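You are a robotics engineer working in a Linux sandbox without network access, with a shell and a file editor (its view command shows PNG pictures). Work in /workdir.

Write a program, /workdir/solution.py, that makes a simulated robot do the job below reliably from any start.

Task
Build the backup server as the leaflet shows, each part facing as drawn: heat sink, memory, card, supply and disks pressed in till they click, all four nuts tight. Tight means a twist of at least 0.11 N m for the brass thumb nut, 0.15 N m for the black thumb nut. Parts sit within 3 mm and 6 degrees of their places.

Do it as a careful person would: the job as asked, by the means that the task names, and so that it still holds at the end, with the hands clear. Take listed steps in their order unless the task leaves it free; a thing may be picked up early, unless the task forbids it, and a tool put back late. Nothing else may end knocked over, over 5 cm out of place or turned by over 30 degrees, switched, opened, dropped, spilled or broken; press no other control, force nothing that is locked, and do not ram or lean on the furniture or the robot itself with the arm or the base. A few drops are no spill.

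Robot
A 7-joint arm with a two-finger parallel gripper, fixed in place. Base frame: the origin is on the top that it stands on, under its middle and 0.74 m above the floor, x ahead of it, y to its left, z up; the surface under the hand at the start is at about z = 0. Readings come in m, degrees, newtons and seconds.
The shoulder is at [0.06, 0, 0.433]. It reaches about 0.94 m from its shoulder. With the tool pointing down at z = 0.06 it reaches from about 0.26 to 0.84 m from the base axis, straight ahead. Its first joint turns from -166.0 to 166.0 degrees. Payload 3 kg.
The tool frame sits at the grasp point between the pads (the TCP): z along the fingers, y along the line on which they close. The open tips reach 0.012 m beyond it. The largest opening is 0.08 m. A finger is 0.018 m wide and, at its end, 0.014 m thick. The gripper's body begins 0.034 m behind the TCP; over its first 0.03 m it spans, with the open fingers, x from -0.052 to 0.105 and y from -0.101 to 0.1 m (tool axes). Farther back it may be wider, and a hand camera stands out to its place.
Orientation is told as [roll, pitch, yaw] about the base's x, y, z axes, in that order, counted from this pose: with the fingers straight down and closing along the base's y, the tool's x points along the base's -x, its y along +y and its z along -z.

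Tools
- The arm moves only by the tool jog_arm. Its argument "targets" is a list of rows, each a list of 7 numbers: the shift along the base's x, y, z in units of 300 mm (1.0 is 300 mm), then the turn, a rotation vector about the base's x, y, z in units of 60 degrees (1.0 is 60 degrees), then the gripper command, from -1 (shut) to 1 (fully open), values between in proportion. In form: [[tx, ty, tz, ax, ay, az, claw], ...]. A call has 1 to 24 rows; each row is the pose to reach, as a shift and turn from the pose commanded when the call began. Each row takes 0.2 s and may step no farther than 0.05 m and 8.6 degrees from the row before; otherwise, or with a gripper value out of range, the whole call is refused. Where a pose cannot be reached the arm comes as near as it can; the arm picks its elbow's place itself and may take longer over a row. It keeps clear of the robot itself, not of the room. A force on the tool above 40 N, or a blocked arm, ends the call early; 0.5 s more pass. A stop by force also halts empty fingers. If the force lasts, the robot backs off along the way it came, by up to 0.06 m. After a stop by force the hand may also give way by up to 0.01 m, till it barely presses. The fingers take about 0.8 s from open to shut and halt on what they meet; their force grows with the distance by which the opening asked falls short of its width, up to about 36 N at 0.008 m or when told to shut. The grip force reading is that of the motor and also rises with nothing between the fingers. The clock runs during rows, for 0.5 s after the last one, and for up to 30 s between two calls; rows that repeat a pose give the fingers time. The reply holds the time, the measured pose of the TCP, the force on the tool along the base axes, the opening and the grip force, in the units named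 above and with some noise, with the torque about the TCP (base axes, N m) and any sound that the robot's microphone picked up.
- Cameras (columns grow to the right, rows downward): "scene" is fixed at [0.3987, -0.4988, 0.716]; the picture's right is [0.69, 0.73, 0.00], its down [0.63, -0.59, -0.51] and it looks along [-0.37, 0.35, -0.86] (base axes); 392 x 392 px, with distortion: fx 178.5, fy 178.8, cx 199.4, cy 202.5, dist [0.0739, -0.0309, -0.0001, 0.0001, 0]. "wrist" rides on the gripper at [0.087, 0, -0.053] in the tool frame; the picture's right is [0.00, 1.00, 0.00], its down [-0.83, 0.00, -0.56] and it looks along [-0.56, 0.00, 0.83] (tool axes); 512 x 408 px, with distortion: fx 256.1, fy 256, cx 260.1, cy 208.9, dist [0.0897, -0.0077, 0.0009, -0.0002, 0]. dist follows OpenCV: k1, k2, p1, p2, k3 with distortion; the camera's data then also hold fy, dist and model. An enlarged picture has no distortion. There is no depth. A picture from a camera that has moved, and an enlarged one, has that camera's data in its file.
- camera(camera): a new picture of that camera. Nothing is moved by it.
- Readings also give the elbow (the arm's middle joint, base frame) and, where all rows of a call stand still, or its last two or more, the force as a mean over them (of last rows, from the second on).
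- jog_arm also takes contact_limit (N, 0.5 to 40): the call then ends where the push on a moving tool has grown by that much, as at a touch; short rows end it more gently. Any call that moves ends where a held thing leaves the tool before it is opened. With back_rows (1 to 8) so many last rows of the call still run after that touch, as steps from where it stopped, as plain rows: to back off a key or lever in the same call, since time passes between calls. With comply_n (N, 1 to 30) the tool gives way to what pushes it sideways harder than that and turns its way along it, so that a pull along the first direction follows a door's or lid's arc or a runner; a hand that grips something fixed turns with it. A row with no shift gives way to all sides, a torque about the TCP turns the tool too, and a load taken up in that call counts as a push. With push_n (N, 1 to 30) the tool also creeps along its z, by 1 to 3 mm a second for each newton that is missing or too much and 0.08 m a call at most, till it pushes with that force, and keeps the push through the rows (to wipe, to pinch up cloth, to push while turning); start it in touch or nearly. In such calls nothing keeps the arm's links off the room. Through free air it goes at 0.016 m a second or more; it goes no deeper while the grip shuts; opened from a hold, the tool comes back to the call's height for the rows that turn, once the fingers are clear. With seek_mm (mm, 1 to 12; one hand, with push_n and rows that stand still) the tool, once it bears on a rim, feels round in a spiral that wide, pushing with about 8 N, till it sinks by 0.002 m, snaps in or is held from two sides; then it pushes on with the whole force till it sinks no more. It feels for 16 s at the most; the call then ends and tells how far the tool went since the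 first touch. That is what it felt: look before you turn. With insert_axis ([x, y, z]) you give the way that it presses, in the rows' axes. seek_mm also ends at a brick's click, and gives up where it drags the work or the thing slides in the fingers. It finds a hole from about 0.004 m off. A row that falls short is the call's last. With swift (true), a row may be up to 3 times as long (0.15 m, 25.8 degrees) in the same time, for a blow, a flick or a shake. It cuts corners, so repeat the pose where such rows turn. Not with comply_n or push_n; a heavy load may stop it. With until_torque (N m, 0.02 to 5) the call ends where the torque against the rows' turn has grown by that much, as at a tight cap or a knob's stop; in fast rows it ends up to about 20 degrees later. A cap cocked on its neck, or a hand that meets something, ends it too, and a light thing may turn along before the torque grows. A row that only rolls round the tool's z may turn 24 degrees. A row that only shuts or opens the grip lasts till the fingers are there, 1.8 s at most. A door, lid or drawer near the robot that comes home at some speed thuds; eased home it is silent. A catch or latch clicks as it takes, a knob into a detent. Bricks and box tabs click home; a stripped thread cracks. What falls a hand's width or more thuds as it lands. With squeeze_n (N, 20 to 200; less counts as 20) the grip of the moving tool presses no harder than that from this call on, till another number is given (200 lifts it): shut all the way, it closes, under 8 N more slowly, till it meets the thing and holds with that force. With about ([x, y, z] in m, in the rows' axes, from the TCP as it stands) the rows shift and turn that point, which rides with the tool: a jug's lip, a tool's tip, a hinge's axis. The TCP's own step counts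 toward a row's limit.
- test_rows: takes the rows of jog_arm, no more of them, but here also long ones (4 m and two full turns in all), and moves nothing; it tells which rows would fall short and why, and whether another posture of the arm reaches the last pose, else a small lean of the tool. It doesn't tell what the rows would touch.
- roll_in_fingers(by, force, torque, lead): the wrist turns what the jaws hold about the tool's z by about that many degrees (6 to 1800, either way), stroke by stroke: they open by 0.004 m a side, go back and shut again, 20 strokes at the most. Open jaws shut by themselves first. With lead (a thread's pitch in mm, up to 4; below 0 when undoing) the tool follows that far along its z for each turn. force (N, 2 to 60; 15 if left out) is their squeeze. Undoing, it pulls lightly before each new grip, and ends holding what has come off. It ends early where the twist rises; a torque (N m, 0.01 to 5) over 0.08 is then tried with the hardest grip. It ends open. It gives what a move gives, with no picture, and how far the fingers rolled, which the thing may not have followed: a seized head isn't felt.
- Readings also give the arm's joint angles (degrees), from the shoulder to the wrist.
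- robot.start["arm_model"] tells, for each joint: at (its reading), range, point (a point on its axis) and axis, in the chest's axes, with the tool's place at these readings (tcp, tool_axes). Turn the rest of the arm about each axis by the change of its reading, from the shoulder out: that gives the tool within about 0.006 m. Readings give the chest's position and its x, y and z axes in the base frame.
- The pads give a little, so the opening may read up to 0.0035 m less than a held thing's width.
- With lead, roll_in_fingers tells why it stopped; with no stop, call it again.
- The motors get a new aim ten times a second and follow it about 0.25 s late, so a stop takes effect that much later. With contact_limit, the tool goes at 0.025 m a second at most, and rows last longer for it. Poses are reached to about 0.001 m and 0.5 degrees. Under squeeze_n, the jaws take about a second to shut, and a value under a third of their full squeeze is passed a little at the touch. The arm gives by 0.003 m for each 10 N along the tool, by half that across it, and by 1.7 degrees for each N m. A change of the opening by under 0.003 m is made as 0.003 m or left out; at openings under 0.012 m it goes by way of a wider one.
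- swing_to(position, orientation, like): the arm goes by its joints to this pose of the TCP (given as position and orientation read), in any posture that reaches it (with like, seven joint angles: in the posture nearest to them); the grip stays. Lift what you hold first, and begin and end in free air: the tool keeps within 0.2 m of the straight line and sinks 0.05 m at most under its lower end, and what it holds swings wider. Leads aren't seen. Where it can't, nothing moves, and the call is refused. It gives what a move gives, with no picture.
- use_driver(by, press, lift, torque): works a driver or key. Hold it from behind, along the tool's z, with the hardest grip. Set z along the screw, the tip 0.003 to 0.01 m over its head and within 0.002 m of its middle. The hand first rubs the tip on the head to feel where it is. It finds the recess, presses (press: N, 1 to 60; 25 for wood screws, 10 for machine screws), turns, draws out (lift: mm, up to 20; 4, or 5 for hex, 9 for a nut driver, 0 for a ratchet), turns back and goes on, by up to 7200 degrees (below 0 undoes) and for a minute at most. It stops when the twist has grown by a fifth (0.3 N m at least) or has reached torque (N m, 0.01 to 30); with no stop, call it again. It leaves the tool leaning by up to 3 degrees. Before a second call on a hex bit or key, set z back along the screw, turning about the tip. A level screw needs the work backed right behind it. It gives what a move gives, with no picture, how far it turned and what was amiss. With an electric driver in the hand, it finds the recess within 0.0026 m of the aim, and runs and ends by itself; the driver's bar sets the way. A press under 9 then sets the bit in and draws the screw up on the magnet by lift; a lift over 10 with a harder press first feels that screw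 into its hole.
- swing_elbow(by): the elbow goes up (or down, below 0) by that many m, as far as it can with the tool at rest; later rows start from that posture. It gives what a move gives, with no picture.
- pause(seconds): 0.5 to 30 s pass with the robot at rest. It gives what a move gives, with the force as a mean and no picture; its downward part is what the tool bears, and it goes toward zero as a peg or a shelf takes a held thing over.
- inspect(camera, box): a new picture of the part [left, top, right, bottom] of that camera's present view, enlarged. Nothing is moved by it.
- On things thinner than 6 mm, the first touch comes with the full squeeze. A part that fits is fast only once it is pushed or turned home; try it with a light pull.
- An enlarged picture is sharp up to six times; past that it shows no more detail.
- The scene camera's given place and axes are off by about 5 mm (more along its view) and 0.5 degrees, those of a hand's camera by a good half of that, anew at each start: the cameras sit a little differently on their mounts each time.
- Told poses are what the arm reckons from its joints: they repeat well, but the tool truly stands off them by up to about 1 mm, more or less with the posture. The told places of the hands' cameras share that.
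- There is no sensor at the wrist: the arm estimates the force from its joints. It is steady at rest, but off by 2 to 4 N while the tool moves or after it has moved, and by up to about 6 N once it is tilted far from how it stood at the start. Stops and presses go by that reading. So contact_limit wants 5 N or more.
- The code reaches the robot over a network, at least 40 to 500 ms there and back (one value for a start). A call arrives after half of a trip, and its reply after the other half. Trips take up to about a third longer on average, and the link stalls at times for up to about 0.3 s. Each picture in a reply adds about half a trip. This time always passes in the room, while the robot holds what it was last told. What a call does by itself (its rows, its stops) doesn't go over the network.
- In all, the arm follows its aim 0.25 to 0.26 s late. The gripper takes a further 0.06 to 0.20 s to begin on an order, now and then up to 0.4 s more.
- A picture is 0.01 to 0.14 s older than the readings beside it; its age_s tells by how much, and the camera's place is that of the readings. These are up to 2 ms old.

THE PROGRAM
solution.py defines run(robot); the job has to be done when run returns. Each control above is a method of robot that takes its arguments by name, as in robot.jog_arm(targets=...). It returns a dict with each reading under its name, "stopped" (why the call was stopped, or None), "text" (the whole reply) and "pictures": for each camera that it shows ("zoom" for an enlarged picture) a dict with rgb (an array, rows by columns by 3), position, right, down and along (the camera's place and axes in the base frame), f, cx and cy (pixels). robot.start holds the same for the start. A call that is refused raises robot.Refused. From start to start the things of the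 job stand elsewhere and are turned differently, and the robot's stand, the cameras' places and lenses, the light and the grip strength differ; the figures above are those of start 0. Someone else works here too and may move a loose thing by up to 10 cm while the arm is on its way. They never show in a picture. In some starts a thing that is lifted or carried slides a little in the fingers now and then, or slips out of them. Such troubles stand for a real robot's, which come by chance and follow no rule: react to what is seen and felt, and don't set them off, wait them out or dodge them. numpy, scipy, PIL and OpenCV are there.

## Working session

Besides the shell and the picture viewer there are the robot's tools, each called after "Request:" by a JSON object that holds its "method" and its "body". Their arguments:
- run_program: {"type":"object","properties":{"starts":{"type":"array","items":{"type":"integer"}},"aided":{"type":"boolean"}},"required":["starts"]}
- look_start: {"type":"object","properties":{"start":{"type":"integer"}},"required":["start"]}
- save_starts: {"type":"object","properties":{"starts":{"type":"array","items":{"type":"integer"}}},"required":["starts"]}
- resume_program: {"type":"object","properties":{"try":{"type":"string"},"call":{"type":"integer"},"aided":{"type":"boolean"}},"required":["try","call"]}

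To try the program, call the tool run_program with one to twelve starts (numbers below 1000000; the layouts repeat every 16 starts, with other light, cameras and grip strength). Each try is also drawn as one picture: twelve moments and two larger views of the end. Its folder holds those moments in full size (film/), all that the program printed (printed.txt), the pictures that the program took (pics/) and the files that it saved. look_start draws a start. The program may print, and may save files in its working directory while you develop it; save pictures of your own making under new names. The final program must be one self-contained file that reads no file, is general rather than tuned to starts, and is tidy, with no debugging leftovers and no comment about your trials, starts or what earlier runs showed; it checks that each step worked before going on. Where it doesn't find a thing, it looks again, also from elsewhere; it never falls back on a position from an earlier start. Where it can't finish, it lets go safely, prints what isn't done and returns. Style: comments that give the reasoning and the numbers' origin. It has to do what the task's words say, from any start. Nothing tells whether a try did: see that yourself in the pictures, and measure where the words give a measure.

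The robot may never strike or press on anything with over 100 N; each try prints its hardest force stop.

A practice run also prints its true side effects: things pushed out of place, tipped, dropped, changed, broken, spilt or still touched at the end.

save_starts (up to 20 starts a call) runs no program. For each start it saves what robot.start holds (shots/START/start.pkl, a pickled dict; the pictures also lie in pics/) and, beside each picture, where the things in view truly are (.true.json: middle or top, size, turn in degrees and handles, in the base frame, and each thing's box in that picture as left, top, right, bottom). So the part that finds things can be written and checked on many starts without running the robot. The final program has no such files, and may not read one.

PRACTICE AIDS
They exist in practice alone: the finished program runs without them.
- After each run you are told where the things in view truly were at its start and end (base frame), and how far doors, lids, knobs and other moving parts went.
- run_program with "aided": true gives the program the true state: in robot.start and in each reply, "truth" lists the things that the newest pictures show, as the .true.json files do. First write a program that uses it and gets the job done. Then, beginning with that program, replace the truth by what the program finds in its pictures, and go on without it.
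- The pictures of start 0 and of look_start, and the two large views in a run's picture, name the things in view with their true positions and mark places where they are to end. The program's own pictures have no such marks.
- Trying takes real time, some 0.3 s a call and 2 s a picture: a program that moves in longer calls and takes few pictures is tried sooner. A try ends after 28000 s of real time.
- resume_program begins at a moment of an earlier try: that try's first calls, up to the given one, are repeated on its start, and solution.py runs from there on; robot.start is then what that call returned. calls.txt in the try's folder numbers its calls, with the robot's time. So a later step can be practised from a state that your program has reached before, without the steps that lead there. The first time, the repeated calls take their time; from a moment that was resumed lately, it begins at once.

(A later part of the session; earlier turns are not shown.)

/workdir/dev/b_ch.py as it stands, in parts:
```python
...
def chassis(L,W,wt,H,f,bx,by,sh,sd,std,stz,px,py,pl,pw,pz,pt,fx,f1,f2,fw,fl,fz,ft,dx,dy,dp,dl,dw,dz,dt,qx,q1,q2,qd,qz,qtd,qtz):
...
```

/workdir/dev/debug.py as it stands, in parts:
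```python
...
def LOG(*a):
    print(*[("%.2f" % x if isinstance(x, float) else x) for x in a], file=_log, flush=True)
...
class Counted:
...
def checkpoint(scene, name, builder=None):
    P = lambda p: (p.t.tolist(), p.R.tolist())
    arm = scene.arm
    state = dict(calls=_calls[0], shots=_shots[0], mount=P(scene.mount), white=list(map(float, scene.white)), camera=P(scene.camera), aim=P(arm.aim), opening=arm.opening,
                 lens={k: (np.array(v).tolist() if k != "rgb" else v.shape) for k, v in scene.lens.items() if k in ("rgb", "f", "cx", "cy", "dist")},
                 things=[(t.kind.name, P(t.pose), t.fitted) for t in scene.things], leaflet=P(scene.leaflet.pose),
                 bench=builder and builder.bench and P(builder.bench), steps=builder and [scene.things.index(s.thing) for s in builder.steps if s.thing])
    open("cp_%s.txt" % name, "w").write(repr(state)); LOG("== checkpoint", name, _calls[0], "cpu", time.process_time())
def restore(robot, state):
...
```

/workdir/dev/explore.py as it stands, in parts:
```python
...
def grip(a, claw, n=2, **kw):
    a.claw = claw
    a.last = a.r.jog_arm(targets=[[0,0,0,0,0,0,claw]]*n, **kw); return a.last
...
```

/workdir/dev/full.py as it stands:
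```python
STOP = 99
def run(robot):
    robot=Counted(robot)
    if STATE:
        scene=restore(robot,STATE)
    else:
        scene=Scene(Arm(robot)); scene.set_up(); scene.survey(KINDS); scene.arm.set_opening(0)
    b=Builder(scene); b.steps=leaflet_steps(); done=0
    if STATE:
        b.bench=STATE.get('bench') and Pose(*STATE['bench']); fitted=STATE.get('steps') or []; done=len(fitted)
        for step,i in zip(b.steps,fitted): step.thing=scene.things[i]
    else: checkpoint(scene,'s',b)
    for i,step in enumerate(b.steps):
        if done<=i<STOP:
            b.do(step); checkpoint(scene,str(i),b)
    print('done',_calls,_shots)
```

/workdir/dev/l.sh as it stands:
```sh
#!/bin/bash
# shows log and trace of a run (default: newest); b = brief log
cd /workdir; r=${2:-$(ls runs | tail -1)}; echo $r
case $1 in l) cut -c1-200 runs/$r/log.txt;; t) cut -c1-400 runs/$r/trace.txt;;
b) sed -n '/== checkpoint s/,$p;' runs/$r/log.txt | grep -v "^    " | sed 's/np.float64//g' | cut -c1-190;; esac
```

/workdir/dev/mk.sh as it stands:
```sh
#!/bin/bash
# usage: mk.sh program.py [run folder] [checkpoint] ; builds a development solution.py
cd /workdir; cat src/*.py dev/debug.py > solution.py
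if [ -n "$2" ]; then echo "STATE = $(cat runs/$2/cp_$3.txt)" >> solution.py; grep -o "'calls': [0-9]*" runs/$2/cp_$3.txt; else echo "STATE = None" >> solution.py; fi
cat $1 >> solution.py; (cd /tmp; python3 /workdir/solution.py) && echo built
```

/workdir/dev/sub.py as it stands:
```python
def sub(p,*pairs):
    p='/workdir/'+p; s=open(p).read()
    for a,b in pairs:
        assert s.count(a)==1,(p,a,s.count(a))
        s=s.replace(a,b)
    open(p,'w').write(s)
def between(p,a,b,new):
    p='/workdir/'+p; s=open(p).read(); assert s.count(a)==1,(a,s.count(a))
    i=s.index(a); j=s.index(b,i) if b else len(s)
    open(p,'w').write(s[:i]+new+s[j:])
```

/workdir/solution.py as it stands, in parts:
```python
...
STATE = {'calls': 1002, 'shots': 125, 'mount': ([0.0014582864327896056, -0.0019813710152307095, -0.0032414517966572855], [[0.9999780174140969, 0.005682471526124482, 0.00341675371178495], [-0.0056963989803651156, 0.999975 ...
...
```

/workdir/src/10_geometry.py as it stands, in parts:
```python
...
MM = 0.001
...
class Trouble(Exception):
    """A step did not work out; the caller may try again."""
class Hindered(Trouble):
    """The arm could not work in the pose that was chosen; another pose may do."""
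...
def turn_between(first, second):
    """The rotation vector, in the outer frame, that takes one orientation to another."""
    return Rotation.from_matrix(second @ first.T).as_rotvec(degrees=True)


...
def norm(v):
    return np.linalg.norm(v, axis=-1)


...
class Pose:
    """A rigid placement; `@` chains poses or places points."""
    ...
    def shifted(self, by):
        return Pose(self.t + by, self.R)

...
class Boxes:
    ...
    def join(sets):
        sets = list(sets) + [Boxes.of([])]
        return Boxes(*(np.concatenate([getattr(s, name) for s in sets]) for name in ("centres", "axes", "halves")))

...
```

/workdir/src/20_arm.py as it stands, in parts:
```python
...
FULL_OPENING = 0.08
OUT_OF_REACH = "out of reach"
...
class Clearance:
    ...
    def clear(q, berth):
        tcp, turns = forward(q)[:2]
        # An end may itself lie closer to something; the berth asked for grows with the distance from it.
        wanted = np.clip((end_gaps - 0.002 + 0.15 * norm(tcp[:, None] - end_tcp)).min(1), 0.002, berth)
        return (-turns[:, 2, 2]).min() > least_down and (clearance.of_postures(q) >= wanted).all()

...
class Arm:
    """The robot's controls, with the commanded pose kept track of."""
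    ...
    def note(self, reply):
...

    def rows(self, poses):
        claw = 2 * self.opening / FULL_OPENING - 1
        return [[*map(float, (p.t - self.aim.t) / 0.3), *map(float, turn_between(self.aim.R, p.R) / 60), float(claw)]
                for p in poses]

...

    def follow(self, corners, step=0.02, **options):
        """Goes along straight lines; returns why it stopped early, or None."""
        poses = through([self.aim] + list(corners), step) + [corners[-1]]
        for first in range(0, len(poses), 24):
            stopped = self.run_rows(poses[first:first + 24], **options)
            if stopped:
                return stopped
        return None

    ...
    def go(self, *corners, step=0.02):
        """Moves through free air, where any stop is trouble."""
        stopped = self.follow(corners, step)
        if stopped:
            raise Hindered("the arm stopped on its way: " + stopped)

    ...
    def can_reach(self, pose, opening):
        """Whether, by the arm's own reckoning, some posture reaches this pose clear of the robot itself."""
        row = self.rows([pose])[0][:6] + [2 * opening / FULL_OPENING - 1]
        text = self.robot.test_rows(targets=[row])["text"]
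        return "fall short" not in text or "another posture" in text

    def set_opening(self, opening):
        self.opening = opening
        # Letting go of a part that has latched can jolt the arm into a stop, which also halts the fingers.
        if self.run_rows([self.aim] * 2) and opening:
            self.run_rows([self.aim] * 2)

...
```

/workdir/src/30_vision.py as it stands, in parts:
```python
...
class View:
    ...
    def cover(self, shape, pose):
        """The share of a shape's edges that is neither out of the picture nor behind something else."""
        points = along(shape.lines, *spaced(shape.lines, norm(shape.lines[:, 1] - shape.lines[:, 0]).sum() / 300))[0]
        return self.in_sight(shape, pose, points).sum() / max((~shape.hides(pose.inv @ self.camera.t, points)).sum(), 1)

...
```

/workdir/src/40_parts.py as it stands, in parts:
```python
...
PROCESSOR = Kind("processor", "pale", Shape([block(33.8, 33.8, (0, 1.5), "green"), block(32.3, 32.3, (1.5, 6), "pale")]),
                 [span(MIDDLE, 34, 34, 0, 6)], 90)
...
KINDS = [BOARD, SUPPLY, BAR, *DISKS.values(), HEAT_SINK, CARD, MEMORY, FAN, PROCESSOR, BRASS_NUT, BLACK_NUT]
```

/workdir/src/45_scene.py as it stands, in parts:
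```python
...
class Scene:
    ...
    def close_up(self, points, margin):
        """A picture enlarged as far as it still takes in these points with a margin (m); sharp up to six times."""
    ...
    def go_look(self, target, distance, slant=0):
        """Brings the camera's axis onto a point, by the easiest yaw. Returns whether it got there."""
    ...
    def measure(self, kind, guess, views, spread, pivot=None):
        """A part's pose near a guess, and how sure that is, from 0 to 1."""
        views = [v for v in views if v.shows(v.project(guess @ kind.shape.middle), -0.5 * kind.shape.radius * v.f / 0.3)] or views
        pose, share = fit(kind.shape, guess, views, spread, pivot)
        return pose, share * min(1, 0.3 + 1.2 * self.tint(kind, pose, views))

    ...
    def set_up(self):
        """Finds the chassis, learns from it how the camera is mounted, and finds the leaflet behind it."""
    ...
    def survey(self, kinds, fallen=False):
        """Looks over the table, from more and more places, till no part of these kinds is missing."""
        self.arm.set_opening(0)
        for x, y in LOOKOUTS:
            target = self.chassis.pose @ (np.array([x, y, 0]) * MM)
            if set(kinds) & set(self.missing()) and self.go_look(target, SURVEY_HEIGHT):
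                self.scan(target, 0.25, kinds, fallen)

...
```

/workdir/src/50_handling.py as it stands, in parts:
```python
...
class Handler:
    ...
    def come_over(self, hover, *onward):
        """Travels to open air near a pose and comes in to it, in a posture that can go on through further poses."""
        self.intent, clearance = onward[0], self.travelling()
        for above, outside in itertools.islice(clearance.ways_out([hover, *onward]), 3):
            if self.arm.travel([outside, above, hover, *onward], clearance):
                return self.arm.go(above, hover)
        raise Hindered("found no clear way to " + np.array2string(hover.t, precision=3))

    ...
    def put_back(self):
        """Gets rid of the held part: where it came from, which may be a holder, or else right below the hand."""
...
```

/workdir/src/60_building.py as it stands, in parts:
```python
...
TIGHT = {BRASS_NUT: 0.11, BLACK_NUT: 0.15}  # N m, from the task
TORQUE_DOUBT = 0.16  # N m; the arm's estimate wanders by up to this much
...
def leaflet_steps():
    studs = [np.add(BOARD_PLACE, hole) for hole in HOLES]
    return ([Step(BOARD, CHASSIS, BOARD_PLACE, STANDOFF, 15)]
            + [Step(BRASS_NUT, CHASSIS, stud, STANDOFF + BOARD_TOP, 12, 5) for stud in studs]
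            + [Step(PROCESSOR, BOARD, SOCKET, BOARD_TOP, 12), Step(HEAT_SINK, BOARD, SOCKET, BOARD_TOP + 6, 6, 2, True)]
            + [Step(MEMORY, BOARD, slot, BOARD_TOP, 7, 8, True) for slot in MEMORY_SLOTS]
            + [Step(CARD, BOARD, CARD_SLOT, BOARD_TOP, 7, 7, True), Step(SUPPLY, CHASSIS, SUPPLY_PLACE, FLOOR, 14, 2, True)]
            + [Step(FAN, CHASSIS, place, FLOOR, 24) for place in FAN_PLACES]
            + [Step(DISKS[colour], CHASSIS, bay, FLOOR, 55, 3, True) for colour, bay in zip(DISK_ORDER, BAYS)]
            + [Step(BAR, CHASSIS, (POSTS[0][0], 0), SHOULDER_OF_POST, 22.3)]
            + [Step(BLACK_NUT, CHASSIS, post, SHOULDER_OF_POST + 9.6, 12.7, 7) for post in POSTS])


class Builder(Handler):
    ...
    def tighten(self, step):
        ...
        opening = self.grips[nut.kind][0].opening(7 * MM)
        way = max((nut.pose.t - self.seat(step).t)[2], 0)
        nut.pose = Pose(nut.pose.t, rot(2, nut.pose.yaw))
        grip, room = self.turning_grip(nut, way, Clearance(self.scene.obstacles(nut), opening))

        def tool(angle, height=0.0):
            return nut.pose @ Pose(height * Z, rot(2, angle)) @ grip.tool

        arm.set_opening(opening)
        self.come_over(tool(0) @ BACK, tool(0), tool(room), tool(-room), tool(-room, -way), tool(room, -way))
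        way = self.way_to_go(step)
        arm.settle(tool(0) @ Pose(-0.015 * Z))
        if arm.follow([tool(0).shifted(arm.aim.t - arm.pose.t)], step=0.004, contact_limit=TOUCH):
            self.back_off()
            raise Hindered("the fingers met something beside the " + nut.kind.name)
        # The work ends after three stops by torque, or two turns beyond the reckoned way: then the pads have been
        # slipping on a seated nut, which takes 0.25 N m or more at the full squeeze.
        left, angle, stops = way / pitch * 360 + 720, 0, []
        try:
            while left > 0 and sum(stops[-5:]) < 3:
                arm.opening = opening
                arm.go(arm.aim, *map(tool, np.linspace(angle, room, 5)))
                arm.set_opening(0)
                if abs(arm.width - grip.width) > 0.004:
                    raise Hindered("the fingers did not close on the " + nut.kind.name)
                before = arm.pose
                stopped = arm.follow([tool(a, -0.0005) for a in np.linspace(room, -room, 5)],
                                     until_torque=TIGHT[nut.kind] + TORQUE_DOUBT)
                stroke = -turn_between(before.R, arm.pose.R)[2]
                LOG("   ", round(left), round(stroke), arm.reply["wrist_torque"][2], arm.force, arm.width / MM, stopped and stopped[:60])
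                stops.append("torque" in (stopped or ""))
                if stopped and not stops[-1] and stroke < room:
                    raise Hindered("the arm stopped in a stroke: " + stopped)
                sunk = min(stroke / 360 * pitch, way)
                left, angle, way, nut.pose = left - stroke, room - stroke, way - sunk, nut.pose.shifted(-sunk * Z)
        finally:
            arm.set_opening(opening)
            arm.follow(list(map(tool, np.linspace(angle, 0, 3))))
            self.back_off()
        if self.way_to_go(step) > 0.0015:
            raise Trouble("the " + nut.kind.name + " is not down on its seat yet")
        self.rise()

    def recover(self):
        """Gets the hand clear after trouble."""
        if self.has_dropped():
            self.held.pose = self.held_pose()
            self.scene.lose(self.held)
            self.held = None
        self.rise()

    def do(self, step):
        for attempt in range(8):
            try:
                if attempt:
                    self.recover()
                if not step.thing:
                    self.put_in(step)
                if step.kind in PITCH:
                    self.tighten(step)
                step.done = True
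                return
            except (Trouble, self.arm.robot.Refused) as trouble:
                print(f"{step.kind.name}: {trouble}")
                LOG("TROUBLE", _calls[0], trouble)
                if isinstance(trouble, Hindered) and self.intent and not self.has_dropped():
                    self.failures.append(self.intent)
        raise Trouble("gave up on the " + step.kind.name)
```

View /workdir/runs/032_start3/film.png

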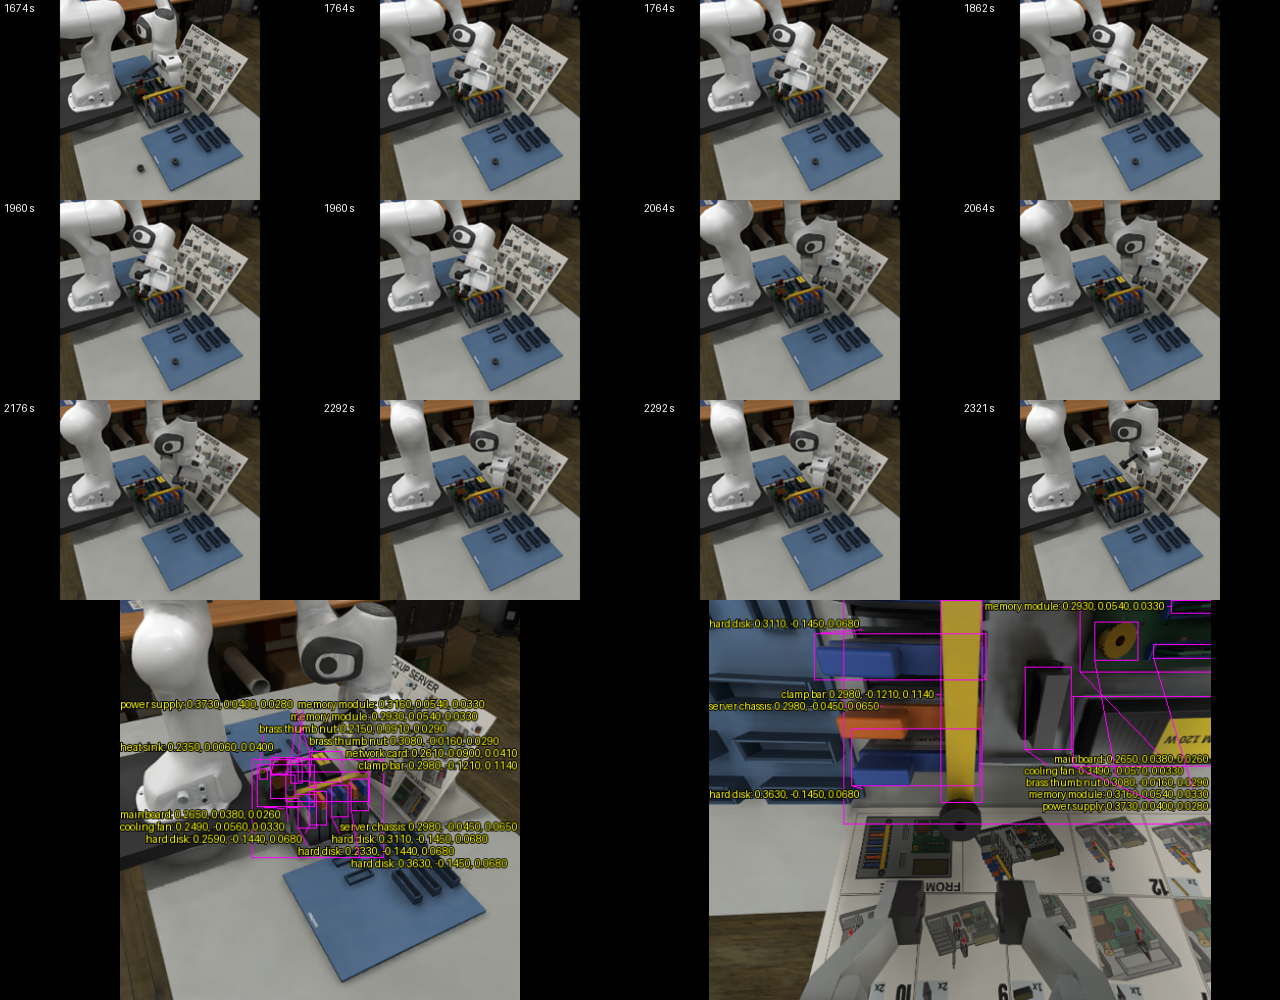

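```bash
cd /workdir && for r in 027_start3 027_start9 026_start3 026_start9; do echo $r; ls -l --time-style=full-iso runs/$r | awk '{print $7, $9}' | cut -c1-8,19- | grep "solution\|v001\|cp_s\|cp_0\|cp_1\|log.txt" | tr '\n' ' '; echo; done; python3 - <<'EOF'
import re,collections
def load(r):
    out=[]
    for l in open(f'/workdir/runs/{r}/calls.txt'):
        n,t,_,name=l.split()[:4]; out.append((int(n),float(t),name))
    return out
c=load('032_start3'); T=collections.Counter(); N=collections.Counter(); p=0
for n,t,name in c: T[name]+=t-p; N[name]+=1; p=t
print({k:(N[k],round(v)) for k,v in T.items()})
import glob
cps=[]
for r in ('027_start3','030_start3','032_start3'):
    for f in glob.glob(f'/workdir/runs/{r}/cp_*.txt'): cps.append((eval(open(f).read())['calls'],f.split('_')[-1][:-4]))
p=0
for n,name in sorted(cps): print(name,n,round(c[n-1][1]-p),end=' | '); p=c[n-1][1]
EOF
dev/l.sh t | sed -n '/^1200 /,/^1206 /p' | cut -c1-150
```

```text
027_start3
05:28:50 cp_0.txt 05:39:13 cp_1.txt 05:54:35 cp_10.txt 05:27:31 cp_s.txt 05:55:18 log.txt 05:25:28 solution.py 05:25:33 v001.pkl 
027_start9
05:28:35 cp_0.txt 05:27:46 cp_s.txt 05:33:21 log.txt 05:25:28 solution.py 05:25:35 v001.pkl 
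026_start3
04:13:40 cp_0.txt 04:23:46 cp_1.txt 04:13:02 cp_s.txt 04:32:48 log.txt 04:11:42 solution.py 04:11:45 v001.pkl 
026_start9
04:15:27 cp_0.txt 04:14:40 cp_s.txt 04:16:03 log.txt 04:11:41 solution.py 04:11:47 v001.pkl 
{'jog_arm': (861, 2083), 'test_rows': (175, 46), 'inspect': (137, 53), 'swing_to': (93, 138)}
s 84 93 | 0 125 73 | 1 345 481 | 2 479 375 | 3 522 56 | 4 545 32 | 5 573 36 | 6 604 39 | 7 636 40 | 8 666 44 | 9 701 42 | 10 736 42 | 11 784 55 | 12 833 60 | 13 872 44 | 14 900 36 | 15 932 41 | 16 968 46 | 17 1002 39 | 18 1137 317 | 19 1266 328 | 1200 jog_arm 19 {} t 2125.6 [ 388.1 -121.6  146. ] [0.2, -0.1, 41.2] F [-0.8, 0.1, 0.4] T [0.07, -0.28, -0.08] w 0.0298 0.1 q [-38  12  12 162 -21   6
1201 jog_arm 2 {} t 2126.8 [ 388.4 -121.8  146. ] [0.1, -0.1, 41.2] F [0.3, -0.9, 0.1] T [0.03, -0.34, -0.08] w 0.0216 42.0 q [-38  12  12 162 -21   6
1202 jog_arm 18 {'until_torque': 0.31} t 2131.8 [ 388.3 -121.9  145.8] [0.2, -0.4, -42.9] F [2.8, -1.1, 3.7] T [-0.02, -0.17, -0.16] w 0.0214 41.6 q [
1203 jog_arm 19 {} t 2136.8 [ 387.9 -121.5  145.6] [-0.1, -0.1, 41.1] F [2.2, 2.1, -0.4] T [-0.16, 0.08, -0.09] w 0.0294 0.1 q [-36  12  11 163 -20   
1204 jog_arm 2 {} t 2138.0 [ 388.3 -121.8  145.8] [-0.1, -0.2, 41.1] F [3.6, -0.3, -0.1] T [-0.11, 0.07, -0.1] w 0.0218 42.3 q [-36  12  11 163 -20   
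1205 jog_arm 18 {'until_torque': 0.31} t 2142.2 [ 388.2 -121.8  145.5] [0.4, -0.4, -42.8] F [3.9, -0.5, 0.1] T [-0.11, -0.15, -0.1] w 0.0218 41.7 q [-
1206 jog_arm 15 {} t 2146.4 [ 387.9 -121.5  145.3] [0.2, -0.1, 41.0] F [-0.5, 0.6, -0.5] T [-0.03, -0.21, -0.05] w 0.0298 0.0 q [-36  12  11 162 -19  
```

```bash
cd /workdir && export OPENBLAS_NUM_THREADS=1 && cat > /tmp/e.py <<'EOF'
exec(open('/workdir/dev/sub.py').read())
between('src/20_arm.py',"    def rows(self","    def follow",'''    def rows(self, poses, openings=None):
        return [[*map(float, (p.t - self.aim.t) / 0.3), *map(float, turn_between(self.aim.R, p.R) / 60),
                 float(2 * opening / FULL_OPENING - 1)] for p, opening in zip(poses, openings or itertools.repeat(self.opening))]

    def run_rows(self, poses, openings=None, **options):
        """One jog_arm call through these poses; returns why it stopped early, or None."""
        reply = self.note(self.robot.jog_arm(targets=self.rows(poses, openings), **options))
        stopped = reply["stopped"] or (OUT_OF_REACH if OUT_OF_REACH in reply["text"] else None)
        self.aim = self.pose if stopped or "push_n" in options else poses[-1]
        self.opening = openings[-1] if openings else self.opening
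        return stopped

''')
sub('src/20_arm.py',("""        row = self.rows([pose])[0][:6] + [2 * opening / FULL_OPENING - 1]
        text = self.robot.test_rows(targets=[row])["text"]""","""        text = self.robot.test_rows(targets=self.rows([pose], [opening]))["text"]"""))
sub('src/60_building.py',
("""        arm.set_opening(opening)
        self.come_over(""","""        def arc(first, last, height=0.0):
            return [tool(angle, height) for angle in np.linspace(first, last, 2 + int(abs(last - first) / 8.4))]

        arm.set_opening(opening)
        self.come_over("""),
("""                arm.opening = opening
                arm.go(arm.aim, *map(tool, np.linspace(angle, room, 5)))
                arm.set_opening(0)
                if abs(arm.width - grip.width) > 0.004:
                    raise Hindered("the fingers did not close on the " + nut.kind.name)
                before = arm.pose
                stopped = arm.follow([tool(a, -0.0005) for a in np.linspace(room, -room, 5)],
                                     until_torque=TIGHT[nut.kind] + TORQUE_DOUBT)
""","""                back = [arm.aim] + arc(angle, room) + [tool(room)] * 2  # open, turn back, wait, shut
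                stopped = arm.run_rows(back, [opening] * (len(back) - 1) + [0])
                angle = -turn_between(arm.pose.R, tool(0).R)[2]
                if stopped or abs(arm.width - grip.width) > 0.004:
                    raise Hindered("the fingers did not close on the " + nut.kind.name)
                before = arm.pose
                stopped = arm.run_rows(arc(room, -room, -0.0005)[1:], until_torque=TIGHT[nut.kind] + TORQUE_DOUBT)
"""),
("""                stops.append("torque" in (stopped or ""))
                if stopped and not stops[-1] and stroke < room:
                    raise Hindered("the arm stopped in a stroke: " + stopped)
                sunk = min(stroke / 360 * pitch, way)
                left, angle, way, nut.pose = left - stroke, room - stroke, way - sunk, nut.pose.shifted(-sunk * Z)
""","""                sunk = min(stroke / 360 * pitch, way)
                left, angle, way, nut.pose = left - stroke, angle - stroke, way - sunk, nut.pose.shifted(-sunk * Z)
                stops.append("torque" in (stopped or ""))
                if stopped and not stops[-1] and stroke < room:
                    raise Hindered("the arm stopped in a stroke: " + stopped)
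"""),
("""            arm.follow(list(map(tool, np.linspace(angle, 0, 3))))
""","""            arm.run_rows(arc(angle, 0))
"""),
("SHOULDER_OF_POST + 9.6, 12.7, 7)","SHOULDER_OF_POST + 10.2, 12.1, 6.2)"))
open('/workdir/src/70_main.py','w').write('''

def review(scene, steps):
    """Looks over the finished server; returns the steps whose parts are seen to be out of place."""
    wrong = []
    for x in (-80, 70):
        scene.go_look(scene.chassis.pose @ (np.array([x, 0, 50]) * MM), 0.27)
        for step in steps:
            thing = step.thing
            if abs((scene.chassis.pose.inv @ thing.middle)[0] / MM - x) > 75 or thing.kind is PROCESSOR:
                continue
            view = scene.close_up(thing.pose @ thing.kind.shape.corners, 0.012)
            if view.cover(thing.kind.shape, thing.pose) > 0.3:
                pose, sureness = scene.measure(thing.kind, thing.pose, [view], (1.5, 1.5, 1, 1, 1, 2))
                LOG("  review", thing.kind.name, view.name, sureness, (pose.t - thing.pose.t) / MM)
                if sureness < 0.25 or norm(pose.t - thing.pose.t) > 0.0045:
                    wrong.append(step)
    return wrong


def run(robot):
    scene = Scene(Arm(robot))
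    builder, steps, doubtful = Builder(scene), leaflet_steps(), []
    try:
        scene.set_up()
        scene.survey(KINDS)
        for step in steps:
            builder.do(step)
        doubtful = review(scene, steps)
    except (Trouble, robot.Refused) as trouble:
        print("Stopped:", trouble)
        builder.give_up()
    left = [step.kind.name for step in steps if not step.done]
    print("Not done: " + ", ".join(left) if left else "The server is built.")
    if doubtful:
        print("Not seen in place at the end: " + ", ".join(step.kind.name for step in doubtful))
''')
sub('src/60_building.py',("""    def do(self, step):""",'''    def give_up(self):
        """Puts down what the hand holds and gets it clear."""
        try:
            self.recover()
            if self.held:
                self.put_back()
        except (Trouble, self.arm.robot.Refused) as trouble:
            print("The hand may not be clear:", trouble)

    def do(self, step):'''))
sub('dev/debug.py',('''"cpu", time.process_time())''','''"cpu", time.process_time(), "t", arm.reply["time_s"], "MB", __import__("resource").getrusage(0).ru_maxrss // 1024)'''))
open('/workdir/dev/full.py','w').write('''STOP = 99
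_run, _do, _steps = run, Builder.do, leaflet_steps()
leaflet_steps = lambda: _steps
def _do_saved(self, step):
    self.steps = _steps; i = _steps.index(step)
    if step.done: return
    if i >= STOP: raise Trouble("STOP")
    if i == 0 and not STATE: checkpoint(self.scene, "s", self)
    if STATE and self.bench is None and STATE.get("bench"): self.bench = Pose(*STATE["bench"])
    _do(self, step); checkpoint(self.scene, str(i), self)
Builder.do = _do_saved
def run(robot):
    global Scene
    robot = Counted(robot)
    if STATE:
        scene = restore(robot, STATE); survey = scene.survey
        for step, i in zip(_steps, STATE.get("steps") or []): step.thing, step.done = scene.things[i], True
        scene.set_up = lambda: None
        scene.survey = lambda *a: setattr(scene, "survey", survey)
        Scene = lambda arm: scene
    _run(robot)
''')
EOF
python3 /tmp/e.py
dev/mk.sh dev/full.py; nproc; free -m
```

```text
built
2
               total        used        free      shared  buff/cache   available
Mem:            3984         337        3569          13         301        3647
Swap:              0           0           0
```

Request:
{"method": "run_program", "body": {"starts": [0,1,2,4,7,8,9,13]}}

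```text
start 0: the program ran to its end; ended at 658 s after 294 calls; force stops 0; side effects: none; picture: runs/033_start0/film.png
truly, at the start (base frame, m): server chassis middle [0.313, -0.047, 0.065], turned -90.0 degrees; mainboard middle [0.366, 0.332, 0.02], turned -91.0 degrees; processor middle [0.212, 0.365, 0.019], turned -91.0 degrees; cooling fan middle [0.275, -0.255, 0.033], turned -90.0 degrees; cooling fan middle [0.275, -0.31, 0.033], turned -90.0 degrees; clamp bar middle [0.325, -0.468, 0.013], turned -90.0 degrees; heat sink middle [0.211, 0.295, 0.024], turned -91.0 degrees; network card middle [0.294, 0.194, 0.031], turned -91.0 degrees; power supply middle [0.187, -0.298, 0.028], turned -90.0 degrees; hard disk middle [0.391, -0.275, 0.068], turned -90.0 degrees; hard disk middle [0.345, -0.275, 0.068], turned -90.0 degrees; hard disk middle [0.437, -0.275, 0.068], turned -90.0 degrees; hard disk middle [0.437, -0.38, 0.068], turned -90.0 degrees; hard disk middle [0.391, -0.38, 0.068], turned -90.0 degrees; hard disk middle [0.345, -0.38, 0.068], turned -90.0 degrees; black thumb nut middle [0.243, -0.359, 0.017], turned -136.0 degrees
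truly, at the end (base frame, m): server chassis middle [0.313, -0.048, 0.065], turned -90.0 degrees; mainboard middle [0.279, 0.035, 0.027], turned -90.0 degrees; cooling fan middle [0.275, -0.255, 0.033], turned -90.0 degrees; cooling fan middle [0.275, -0.31, 0.033], turned -90.0 degrees; clamp bar middle [0.325, -0.468, 0.013], turned -90.0 degrees; brass thumb nut middle [0.204, 0.23, 0.019], turned -92.0 degrees; brass thumb nut middle [0.229, 0.087, 0.029], turned -114.0 degrees; network card middle [0.294, 0.194, 0.031], turned -91.0 degrees; power supply middle [0.187, -0.298, 0.028], turned -90.0 degrees; hard disk middle [0.391, -0.275, 0.068], turned -90.0 degrees; hard disk middle [0.345, -0.275, 0.068], turned -90.0 degrees; hard disk middle [0.437, -0.275, 0.068], turned -90.0 degrees; hard disk middle [0.437, -0.38, 0.068], turned -90.0 degrees; hard disk middle [0.391, -0.38, 0.068], turned -90.0 degrees; hard disk middle [0.345, -0.38, 0.068], turned -90.0 degrees; black thumb nut middle [0.243, -0.359, 0.017], turned -136.0 degrees
brass thumb nut: the arm stopped on its way: stopped in row 6: the held thing left the tool; the commanded pose is now the measured one
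brass thumb nut: the brass thumb nut is not to be found
brass thumb nut: the brass thumb nut is not to be found
brass thumb nut: the brass thumb nut is not to be found
brass thumb nut: the brass thumb nut is not to be found
brass thumb nut: the brass thumb nut is not to be found
brass thumb nut: the brass thumb nut is not to be found
brass thumb nut: the brass thumb nut is not to be found
brass thumb nut: the brass thumb nut is not to be found
Stopped: gave up on the brass thumb nut
Not done: brass thumb nut, processor, heat sink, memory module, memory module, card, power supply, fan, fan, blue disk, orange disk, blue disk, blue disk, orange disk, blue disk, clamp bar, black thumb nut, black thumb nut

start 1: the program ran to its end; ended at 595 s after 281 calls; force stops 0; side effects: none; picture: runs/033_start1/film.png
truly, at the start (base frame, m): server chassis middle [0.32, -0.035, 0.065], turned -87.0 degrees; mainboard middle [0.365, 0.335, 0.02], turned -90.0 degrees; cooling fan middle [0.275, -0.255, 0.033], turned -90.0 degrees; cooling fan middle [0.275, -0.31, 0.033], turned -90.0 degrees; clamp bar middle [0.325, -0.468, 0.013], turned -90.0 degrees; brass thumb nut middle [0.111, 0.333, 0.009], turned -69.0 degrees; memory module middle [0.41, 0.195, 0.023], turned -90.0 degrees; memory module middle [0.36, 0.195, 0.023], turned -90.0 degrees; power supply middle [0.187, -0.298, 0.028], turned -90.0 degrees; hard disk middle [0.391, -0.275, 0.068], turned -90.0 degrees; hard disk middle [0.345, -0.275, 0.068], turned -90.0 degrees; hard disk middle [0.437, -0.275, 0.068], turned -90.0 degrees; hard disk middle [0.437, -0.38, 0.068], turned -90.0 degrees; hard disk middle [0.391, -0.38, 0.068], turned -90.0 degrees; hard disk middle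 [0.345, -0.38, 0.068], turned -90.0 degrees; black thumb nut middle [0.246, -0.429, 0.017], turned -148.0 degrees
truly, at the end (base frame, m): server chassis middle [0.319, -0.034, 0.065], turned -87.0 degrees; mainboard middle [0.281, 0.046, 0.027], turned -87.0 degrees; cooling fan middle [0.275, -0.255, 0.033], turned -90.0 degrees; cooling fan middle [0.275, -0.31, 0.033], turned -90.0 degrees; clamp bar middle [0.325, -0.468, 0.013], turned -90.0 degrees; brass thumb nut middle [0.228, 0.096, 0.029], turned -135.0 degrees; brass thumb nut middle [0.076, 0.371, 0.008], turned 94.0 degrees; heat sink middle [0.21, 0.295, 0.024], turned -90.0 degrees; memory module middle [0.41, 0.195, 0.023], turned -90.0 degrees; memory module middle [0.36, 0.195, 0.023], turned -90.0 degrees; network card middle [0.295, 0.195, 0.031], turned -90.0 degrees; power supply middle [0.187, -0.298, 0.028], turned -90.0 degrees; hard disk middle [0.391, -0.275, 0.068], turned -90.0 degrees; hard disk middle [0.345, -0.275, 0.068], turned -90.0 degrees; hard disk middle [0.437, -0.275, 0.068], turned -90.0 degrees; hard disk middle [0.437, -0.38, 0.068], turned -90.0 degrees
brass thumb nut: the brass thumb nut is no longer where it was
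brass thumb nut: the brass thumb nut is not to be found
brass thumb nut: the brass thumb nut is not to be found
brass thumb nut: the brass thumb nut is not to be found
brass thumb nut: the brass thumb nut is not to be found
brass thumb nut: the brass thumb nut is not to be found
brass thumb nut: the brass thumb nut is not to be found
brass thumb nut: the brass thumb nut is not to be found
brass thumb nut: the brass thumb nut is not to be found
Stopped: gave up on the brass thumb nut
Not done: brass thumb nut, processor, heat sink, memory module, memory module, card, power supply, fan, fan, blue disk, orange disk, blue disk, blue disk, orange disk, blue disk, clamp bar, black thumb nut, black thumb nut

start 2: the program ran to its end; ended at 154 s after 132 calls; force stops 0; side effects: none; picture: runs/033_start2/film.png
truly, at the start (base frame, m): server chassis middle [0.319, 0.002, 0.065], turned -93.0 degrees; mainboard middle [0.365, 0.385, 0.02], turned -90.0 degrees; processor middle [0.21, 0.415, 0.019], turned -90.0 degrees; cooling fan middle [0.275, -0.205, 0.033], turned -90.0 degrees; cooling fan middle [0.275, -0.26, 0.033], turned -90.0 degrees; clamp bar middle [0.396, -0.408, 0.013], turned -101.0 degrees; brass thumb nut middle [0.104, 0.244, 0.009], turned -39.0 degrees; brass thumb nut middle [0.205, 0.23, 0.019], turned -90.0 degrees; heat sink middle [0.21, 0.345, 0.024], turned -90.0 degrees; memory module middle [0.41, 0.245, 0.023], turned -90.0 degrees; memory module middle [0.36, 0.245, 0.023], turned -90.0 degrees; network card middle [0.295, 0.245, 0.031], turned -90.0 degrees; power supply middle [0.187, -0.248, 0.028], turned -90.0 degrees; hard disk middle [0.391, -0.225, 0.068], turned -90.0 degrees; hard disk middle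 [0.345, -0.225, 0.068], turned -90.0 degrees; hard disk middle [0.437, -0.225, 0.068], turned -90.0 degrees
truly, at the end (base frame, m): server chassis middle [0.319, 0.002, 0.065], turned -93.0 degrees; mainboard middle [0.29, 0.086, 0.027], turned -93.0 degrees; processor middle [0.21, 0.415, 0.019], turned -90.0 degrees; cooling fan middle [0.275, -0.205, 0.033], turned -90.0 degrees; cooling fan middle [0.275, -0.26, 0.033], turned -90.0 degrees; clamp bar middle [0.396, -0.408, 0.013], turned -101.0 degrees; brass thumb nut middle [0.104, 0.244, 0.009], turned -39.0 degrees; brass thumb nut middle [0.205, 0.23, 0.019], turned -90.0 degrees; heat sink middle [0.21, 0.345, 0.024], turned -90.0 degrees; memory module middle [0.41, 0.245, 0.023], turned -90.0 degrees; memory module middle [0.36, 0.245, 0.023], turned -90.0 degrees; network card middle [0.295, 0.245, 0.031], turned -90.0 degrees; power supply middle [0.187, -0.248, 0.028], turned -90.0 degrees; hard disk middle [0.345, -0.225, 0.068], turned -90.0 degrees; hard disk middle [0.437, -0.33, 0.068], turned -90.0 degrees; hard disk middle [0.345, -0.33, 0.068], turned -90.0 degrees
brass thumb nut: no grip suits the brass thumb nut
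brass thumb nut: no grip suits the brass thumb nut
brass thumb nut: no grip suits the brass thumb nut
brass thumb nut: no grip suits the brass thumb nut
brass thumb nut: no grip suits the brass thumb nut
brass thumb nut: no grip suits the brass thumb nut
brass thumb nut: no grip suits the brass thumb nut
brass thumb nut: no grip suits the brass thumb nut
Stopped: gave up on the brass thumb nut
Not done: brass thumb nut, brass thumb nut, processor, heat sink, memory module, memory module, card, power supply, fan, fan, blue disk, orange disk, blue disk, blue disk, orange disk, blue disk, clamp bar, black thumb nut, black thumb nut

start 4: the program ran to its end; ended at 2095 s after 1366 calls; force stops 1, the hardest at 58 N; side effects: none; picture: runs/033_start4/film.png
truly, at the start (base frame, m): server chassis middle [0.276, 0.01, 0.065], turned -90.0 degrees; mainboard middle [0.315, 0.385, 0.02], turned -90.0 degrees; processor middle [0.16, 0.415, 0.019], turned -90.0 degrees; cooling fan middle [0.225, -0.205, 0.033], turned -90.0 degrees; cooling fan middle [0.245, -0.345, 0.033], turned -64.0 degrees; clamp bar middle [0.275, -0.418, 0.013], turned -90.0 degrees; brass thumb nut middle [0.155, 0.28, 0.019], turned -90.0 degrees; brass thumb nut middle [0.155, 0.23, 0.019], turned -90.0 degrees; heat sink middle [0.052, 0.283, 0.016], turned 89.0 degrees; memory module middle [0.36, 0.245, 0.023], turned -90.0 degrees; memory module middle [0.31, 0.245, 0.023], turned -90.0 degrees; network card middle [0.245, 0.245, 0.031], turned -90.0 degrees; power supply middle [0.137, -0.248, 0.028], turned -90.0 degrees; hard disk middle [0.341, -0.225, 0.068], turned -90.0 degrees; hard disk middle [0.295, -0.225, 0.068], turned -90.0 degrees; hard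 disk middle [0.387, -0.225, 0.068], turned -90.0 degrees
truly, at the end (base frame, m): server chassis middle [0.28, 0.008, 0.065], turned -91.0 degrees; mainboard middle [0.248, 0.091, 0.027], turned -91.0 degrees; cooling fan middle [0.231, -0.004, 0.033], turned 89.0 degrees; cooling fan middle [0.331, -0.005, 0.033], turned -91.0 degrees; clamp bar middle [0.275, -0.418, 0.013], turned -90.0 degrees; brass thumb nut middle [0.198, 0.144, 0.029], turned -144.0 degrees; brass thumb nut middle [0.291, 0.037, 0.029], turned -95.0 degrees; heat sink middle [0.218, 0.059, 0.04], turned 89.0 degrees; memory module middle [0.299, 0.106, 0.033], turned -91.0 degrees; memory module middle [0.276, 0.107, 0.033], turned -91.0 degrees; network card middle [0.245, 0.143, 0.041], turned -91.0 degrees; power supply middle [0.355, 0.092, 0.028], turned -91.0 degrees; hard disk middle [0.293, -0.092, 0.068], turned -90.0 degrees; hard disk middle [0.319, -0.092, 0.068], turned -91.0 degrees; hard disk middle [0.443, -0.226, 0.022], turned -90.0 degrees; hard disk middle [0.267, -0.092, 0.068], turned -91.0 degrees
brass thumb nut: the fingers did not close on the brass thumb nut
brass thumb nut: the brass thumb nut is not down on its seat yet
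brass thumb nut: the brass thumb nut is not down on its seat yet
processor: the processor does not go in
blue disk: the blue disk does not go in
blue disk: the blue disk does not go in
blue disk: the blue disk is no longer where it was
blue disk: no grip suits the blue disk
blue disk: no grip suits the blue disk
blue disk: no grip suits the blue disk
blue disk: no grip suits the blue disk
blue disk: no grip suits the blue disk
blue disk: no grip suits the blue disk
blue disk: no grip suits the blue disk
blue disk: no grip suits the blue disk
Stopped: gave up on the blue disk
Not done: blue disk, clamp bar, black thumb nut, black thumb nut

start 7: the program ran to its end; ended at 241 s after 138 calls; force stops 0; side effects: none; picture: runs/033_start7/film.png
truly, at the start (base frame, m): server chassis middle [0.276, 0.013, 0.065], turned -91.0 degrees; mainboard middle [0.315, 0.385, 0.02], turned -90.0 degrees; processor middle [0.16, 0.415, 0.019], turned -90.0 degrees; cooling fan middle [0.225, -0.205, 0.033], turned -90.0 degrees; cooling fan middle [0.263, -0.351, 0.033], turned 13.0 degrees; clamp bar middle [0.275, -0.418, 0.013], turned -90.0 degrees; brass thumb nut middle [0.089, 0.408, 0.012], turned -67.0 degrees; brass thumb nut middle [0.155, 0.23, 0.019], turned -90.0 degrees; heat sink middle [0.16, 0.345, 0.024], turned -90.0 degrees; memory module middle [0.36, 0.245, 0.023], turned -90.0 degrees; memory module middle [0.31, 0.245, 0.023], turned -90.0 degrees; network card middle [0.245, 0.245, 0.031], turned -90.0 degrees; power supply middle [0.06, -0.343, 0.026], turned -12.0 degrees; hard disk middle [0.341, -0.225, 0.068], turned -90.0 degrees; hard disk middle [0.295, -0.225, 0.068], turned -90.0 degrees; hard disk middle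 [0.387, -0.225, 0.068], turned -90.0 degrees
truly, at the end (base frame, m): server chassis middle [0.276, 0.013, 0.065], turned -91.0 degrees; mainboard middle [0.315, 0.386, 0.02], turned -90.0 degrees; processor middle [0.16, 0.415, 0.019], turned -90.0 degrees; cooling fan middle [0.225, -0.205, 0.033], turned -90.0 degrees; cooling fan middle [0.263, -0.351, 0.033], turned 13.0 degrees; clamp bar middle [0.275, -0.418, 0.013], turned -90.0 degrees; brass thumb nut middle [0.089, 0.408, 0.012], turned -67.0 degrees; brass thumb nut middle [0.155, 0.23, 0.019], turned -90.0 degrees; heat sink middle [0.16, 0.345, 0.024], turned -90.0 degrees; memory module middle [0.36, 0.245, 0.023], turned -90.0 degrees; memory module middle [0.31, 0.245, 0.023], turned -90.0 degrees; network card middle [0.245, 0.245, 0.031], turned -90.0 degrees; power supply middle [0.06, -0.343, 0.026], turned -12.0 degrees; hard disk middle [0.341, -0.225, 0.068], turned -90.0 degrees; hard disk middle [0.295, -0.225, 0.068], turned -90.0 degrees; hard disk middle [0.387, -0.225, 0.068], turned -90.0 degrees
mainboard: the arm stopped on its way: stopped in row 6: the held thing left the tool; the commanded pose is now the measured one
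mainboard: the mainboard is not to be found
mainboard: the mainboard is not to be found
mainboard: the mainboard is not to be found
mainboard: the mainboard is not to be found
mainboard: the mainboard is not to be found
mainboard: the mainboard is not to be found
mainboard: the mainboard is not to be found
Stopped: gave up on the mainboard
Not done: mainboard, brass thumb nut, brass thumb nut, processor, heat sink, memory module, memory module, card, power supply, fan, fan, blue disk, orange disk, blue disk, blue disk, orange disk, blue disk, clamp bar, black thumb nut, black thumb nut

start 8: the program ran to its end; ended at 1233 s after 772 calls; force stops 8, the hardest at 50 N; side effects: none; picture: runs/033_start8/film.png
truly, at the start (base frame, m): server chassis middle [0.349, -0.105, 0.065], turned -135.0 degrees; mainboard middle [0.636, 0.12, 0.02], turned -135.0 degrees; processor middle [0.548, 0.251, 0.019], turned -135.0 degrees; cooling fan middle [0.156, -0.233, 0.033], turned -135.0 degrees; cooling fan middle [0.072, -0.33, 0.033], turned -170.0 degrees; clamp bar middle [0.04, -0.419, 0.013], turned -135.0 degrees; heat sink middle [0.498, 0.202, 0.024], turned -135.0 degrees; memory module middle [0.569, -0.01, 0.023], turned -135.0 degrees; memory module middle [0.534, 0.025, 0.023], turned -135.0 degrees; network card middle [0.488, 0.071, 0.031], turned -135.0 degrees; power supply middle [0.063, -0.202, 0.028], turned -135.0 degrees; hard disk middle [0.224, -0.329, 0.068], turned -135.0 degrees; hard disk middle [0.191, -0.297, 0.068], turned -135.0 degrees; hard disk middle [0.256, -0.362, 0.068], turned -135.0 degrees; hard disk middle [0.182, -0.436, 0.068], turned -135.0 degrees; hard disk middle [0.149, -0.404, 0.068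], turned -135.0 degrees
truly, at the end (base frame, m): server chassis middle [0.348, -0.108, 0.065], turned -135.0 degrees; mainboard middle [0.382, -0.026, 0.027], turned -135.0 degrees; cooling fan middle [0.305, -0.082, 0.033], turned -135.0 degrees; cooling fan middle [0.072, -0.33, 0.033], turned -170.0 degrees; clamp bar middle [0.041, -0.419, 0.013], turned -135.0 degrees; brass thumb nut middle [0.383, 0.047, 0.029], turned 155.0 degrees; brass thumb nut middle [0.375, -0.095, 0.029], turned -164.0 degrees; heat sink middle [0.338, -0.028, 0.04], turned -135.0 degrees; memory module middle [0.429, -0.051, 0.033], turned -135.0 degrees; memory module middle [0.413, -0.034, 0.033], turned -135.0 degrees; network card middle [0.416, 0.014, 0.041], turned -134.0 degrees; hard disk middle [0.224, -0.33, 0.068], turned -135.0 degrees; hard disk middle [0.191, -0.297, 0.068], turned -135.0 degrees; hard disk middle [0.256, -0.362, 0.068], turned -135.0 degrees; hard disk middle [0.182, -0.436, 0.068], turned -135.0 degrees; hard disk middle [0.149, -0.404, 0.068], turned -135.0 degrees
brass thumb nut: the arm stopped on its way: the held thing left the tool; the commanded pose is now the measured one
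fan: the arm stopped on its way: stopped in row 2: the force on the tool passed its limit at 43 N (the readings are from after the stop); the commanded pose is now the measured one
fan: the arm stopped on its way: stopped in row 2: the force on the tool passed its limit at 50 N (the readings are from after the stop); the commanded pose is now the measured one
fan: the arm stopped on its way: stopped in row 5: the force on the tool passed its limit at 40 N (the readings are from after the stop); the commanded pose is now the measured one
fan: the arm stopped on its way: stopped in row 2: the force on the tool passed its limit at 49 N (the readings are from after the stop); the commanded pose is now the measured one
fan: the arm stopped on its way: stopped in row 2: the force on the tool passed its limit at 46 N (the readings are from after the stop); the commanded pose is now the measured one
fan: the arm stopped on its way: stopped in row 2: the force on the tool passed its limit at 43 N (the readings are from after the stop); the commanded pose is now the measured one
fan: the arm stopped on its way: stopped in row 2: the force on the tool passed its limit at 49 N (the readings are from after the stop); the commanded pose is now the measured one
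fan: the arm stopped on its way: stopped in row 2: the force on the tool passed its limit at 49 N (the readings are from after the stop); the commanded pose is now the measured one
Stopped: gave up on the fan
Not done: fan, blue disk, orange disk, blue disk, blue disk, orange disk, blue disk, clamp bar, black thumb nut, black thumb nut

start 9: the program ran to its end; ended at 643 s after 362 calls; force stops 0; side effects: none; picture: runs/033_start9/film.png
truly, at the start (base frame, m): server chassis middle [0.263, -0.053, 0.065], turned -89.0 degrees; mainboard middle [0.315, 0.335, 0.02], turned -90.0 degrees; cooling fan middle [0.236, -0.391, 0.033], turned -137.0 degrees; cooling fan middle [0.225, -0.31, 0.033], turned -90.0 degrees; clamp bar middle [0.275, -0.468, 0.013], turned -90.0 degrees; brass thumb nut middle [0.052, 0.321, 0.009], turned -16.0 degrees; memory module middle [0.36, 0.195, 0.023], turned -90.0 degrees; memory module middle [0.31, 0.195, 0.023], turned -90.0 degrees; network card middle [0.245, 0.195, 0.031], turned -90.0 degrees; power supply middle [0.137, -0.298, 0.028], turned -90.0 degrees; hard disk middle [0.341, -0.275, 0.068], turned -90.0 degrees; hard disk middle [0.295, -0.275, 0.068], turned -90.0 degrees; hard disk middle [0.387, -0.275, 0.068], turned -90.0 degrees; hard disk middle [0.387, -0.38, 0.068], turned -90.0 degrees; hard disk middle [0.341, -0.38, 0.068], turned -90.0 degrees; hard disk middle [0.295, -0.38, 0.068], turned -90.0 degrees
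truly, at the end (base frame, m): server chassis middle [0.263, -0.053, 0.065], turned -89.0 degrees; mainboard middle [0.228, 0.028, 0.027], turned -88.0 degrees; processor middle [0.16, 0.365, 0.019], turned -90.0 degrees; cooling fan middle [0.236, -0.391, 0.033], turned -137.0 degrees; cooling fan middle [0.225, -0.31, 0.033], turned -90.0 degrees; clamp bar middle [0.275, -0.468, 0.013], turned -90.0 degrees; brass thumb nut middle [0.198, 0.185, 0.019], turned -85.0 degrees; brass thumb nut middle [0.137, -0.298, 0.059], turned 91.0 degrees; heat sink middle [0.16, 0.295, 0.024], turned -90.0 degrees; memory module middle [0.36, 0.195, 0.023], turned -90.0 degrees; memory module middle [0.31, 0.195, 0.023], turned -90.0 degrees; network card middle [0.245, 0.195, 0.031], turned -90.0 degrees; power supply middle [0.137, -0.298, 0.028], turned -90.0 degrees; hard disk middle [0.341, -0.275, 0.068], turned -90.0 degrees; hard disk middle [0.295, -0.275, 0.068], turned -90.0 degrees; hard disk middle [0.387, -0.275, 0.068], turned -90.0 degrees
brass thumb nut: found no clear way to [ 0.131 -0.295  0.093]
brass thumb nut: the brass thumb nut does not go in
brass thumb nut: the brass thumb nut does not go in
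brass thumb nut: the brass thumb nut is no longer where it was
brass thumb nut: the brass thumb nut is no longer where it was
brass thumb nut: the brass thumb nut is not to be found
brass thumb nut: the brass thumb nut is not to be found
brass thumb nut: the brass thumb nut is not to be found
Stopped: gave up on the brass thumb nut
Not done: brass thumb nut, brass thumb nut, processor, heat sink, memory module, memory module, card, power supply, fan, fan, blue disk, orange disk, blue disk, blue disk, orange disk, blue disk, clamp bar, black thumb nut, black thumb nut

start 13: the program ran to its end; ended at 364 s after 345 calls; force stops 0; side effects: none; picture: runs/033_start13/film.png
truly, at the start (base frame, m): server chassis middle [0.271, -0.001, 0.065], turned -87.0 degrees; mainboard middle [0.315, 0.391, 0.02], turned -91.0 degrees; processor middle [0.16, 0.425, 0.019], turned -91.0 degrees; cooling fan middle [0.225, -0.205, 0.033], turned -90.0 degrees; cooling fan middle [0.263, -0.312, 0.033], turned 177.0 degrees; clamp bar middle [0.275, -0.418, 0.013], turned -90.0 degrees; brass thumb nut middle [0.04, 0.312, 0.009], turned -70.0 degrees; brass thumb nut middle [0.151, 0.241, 0.019], turned -91.0 degrees; heat sink middle [0.159, 0.355, 0.024], turned -91.0 degrees; memory module middle [0.356, 0.25, 0.023], turned -91.0 degrees; memory module middle [0.306, 0.252, 0.023], turned -91.0 degrees; network card middle [0.241, 0.253, 0.031], turned -91.0 degrees; power supply middle [0.137, -0.248, 0.028], turned -90.0 degrees; hard disk middle [0.341, -0.225, 0.068], turned -90.0 degrees; hard disk middle [0.295, -0.225, 0.068], turned -90.0 degrees; hard disk middle [0.387, -0.225, 0.068], turned -90.0 degrees
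truly, at the end (base frame, m): server chassis middle [0.271, -0.001, 0.065], turned -87.0 degrees; mainboard middle [0.235, 0.079, 0.027], turned -87.0 degrees; processor middle [0.16, 0.425, 0.019], turned -91.0 degrees; cooling fan middle [0.225, -0.205, 0.033], turned -90.0 degrees; cooling fan middle [0.263, -0.312, 0.033], turned 177.0 degrees; clamp bar middle [0.275, -0.418, 0.013], turned -90.0 degrees; brass thumb nut middle [0.138, -0.248, 0.059], turned 179.0 degrees; brass thumb nut middle [0.151, 0.241, 0.019], turned -91.0 degrees; heat sink middle [0.159, 0.355, 0.024], turned -91.0 degrees; memory module middle [0.356, 0.25, 0.023], turned -91.0 degrees; memory module middle [0.306, 0.252, 0.023], turned -91.0 degrees; network card middle [0.241, 0.253, 0.031], turned -91.0 degrees; power supply middle [0.137, -0.248, 0.028], turned -90.0 degrees; hard disk middle [0.341, -0.225, 0.068], turned -90.0 degrees; hard disk middle [0.295, -0.225, 0.068], turned -90.0 degrees; hard disk middle [0.387, -0.225, 0.068], turned -90.0 degrees
brass thumb nut: the chassis is not seen where it was
brass thumb nut: the chassis is not seen where it was
brass thumb nut: the chassis is not seen where it was
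brass thumb nut: the chassis is not seen where it was
brass thumb nut: the chassis is not seen where it was
brass thumb nut: the chassis is not seen where it was
brass thumb nut: the chassis is not seen where it was
brass thumb nut: the chassis is not seen where it was
Stopped: gave up on the brass thumb nut
Not done: brass thumb nut, brass thumb nut, processor, heat sink, memory module, memory module, card, power supply, fan, fan, blue disk, orange disk, blue disk, blue disk, orange disk, blue disk, clamp bar, black thumb nut, black thumb nut
```

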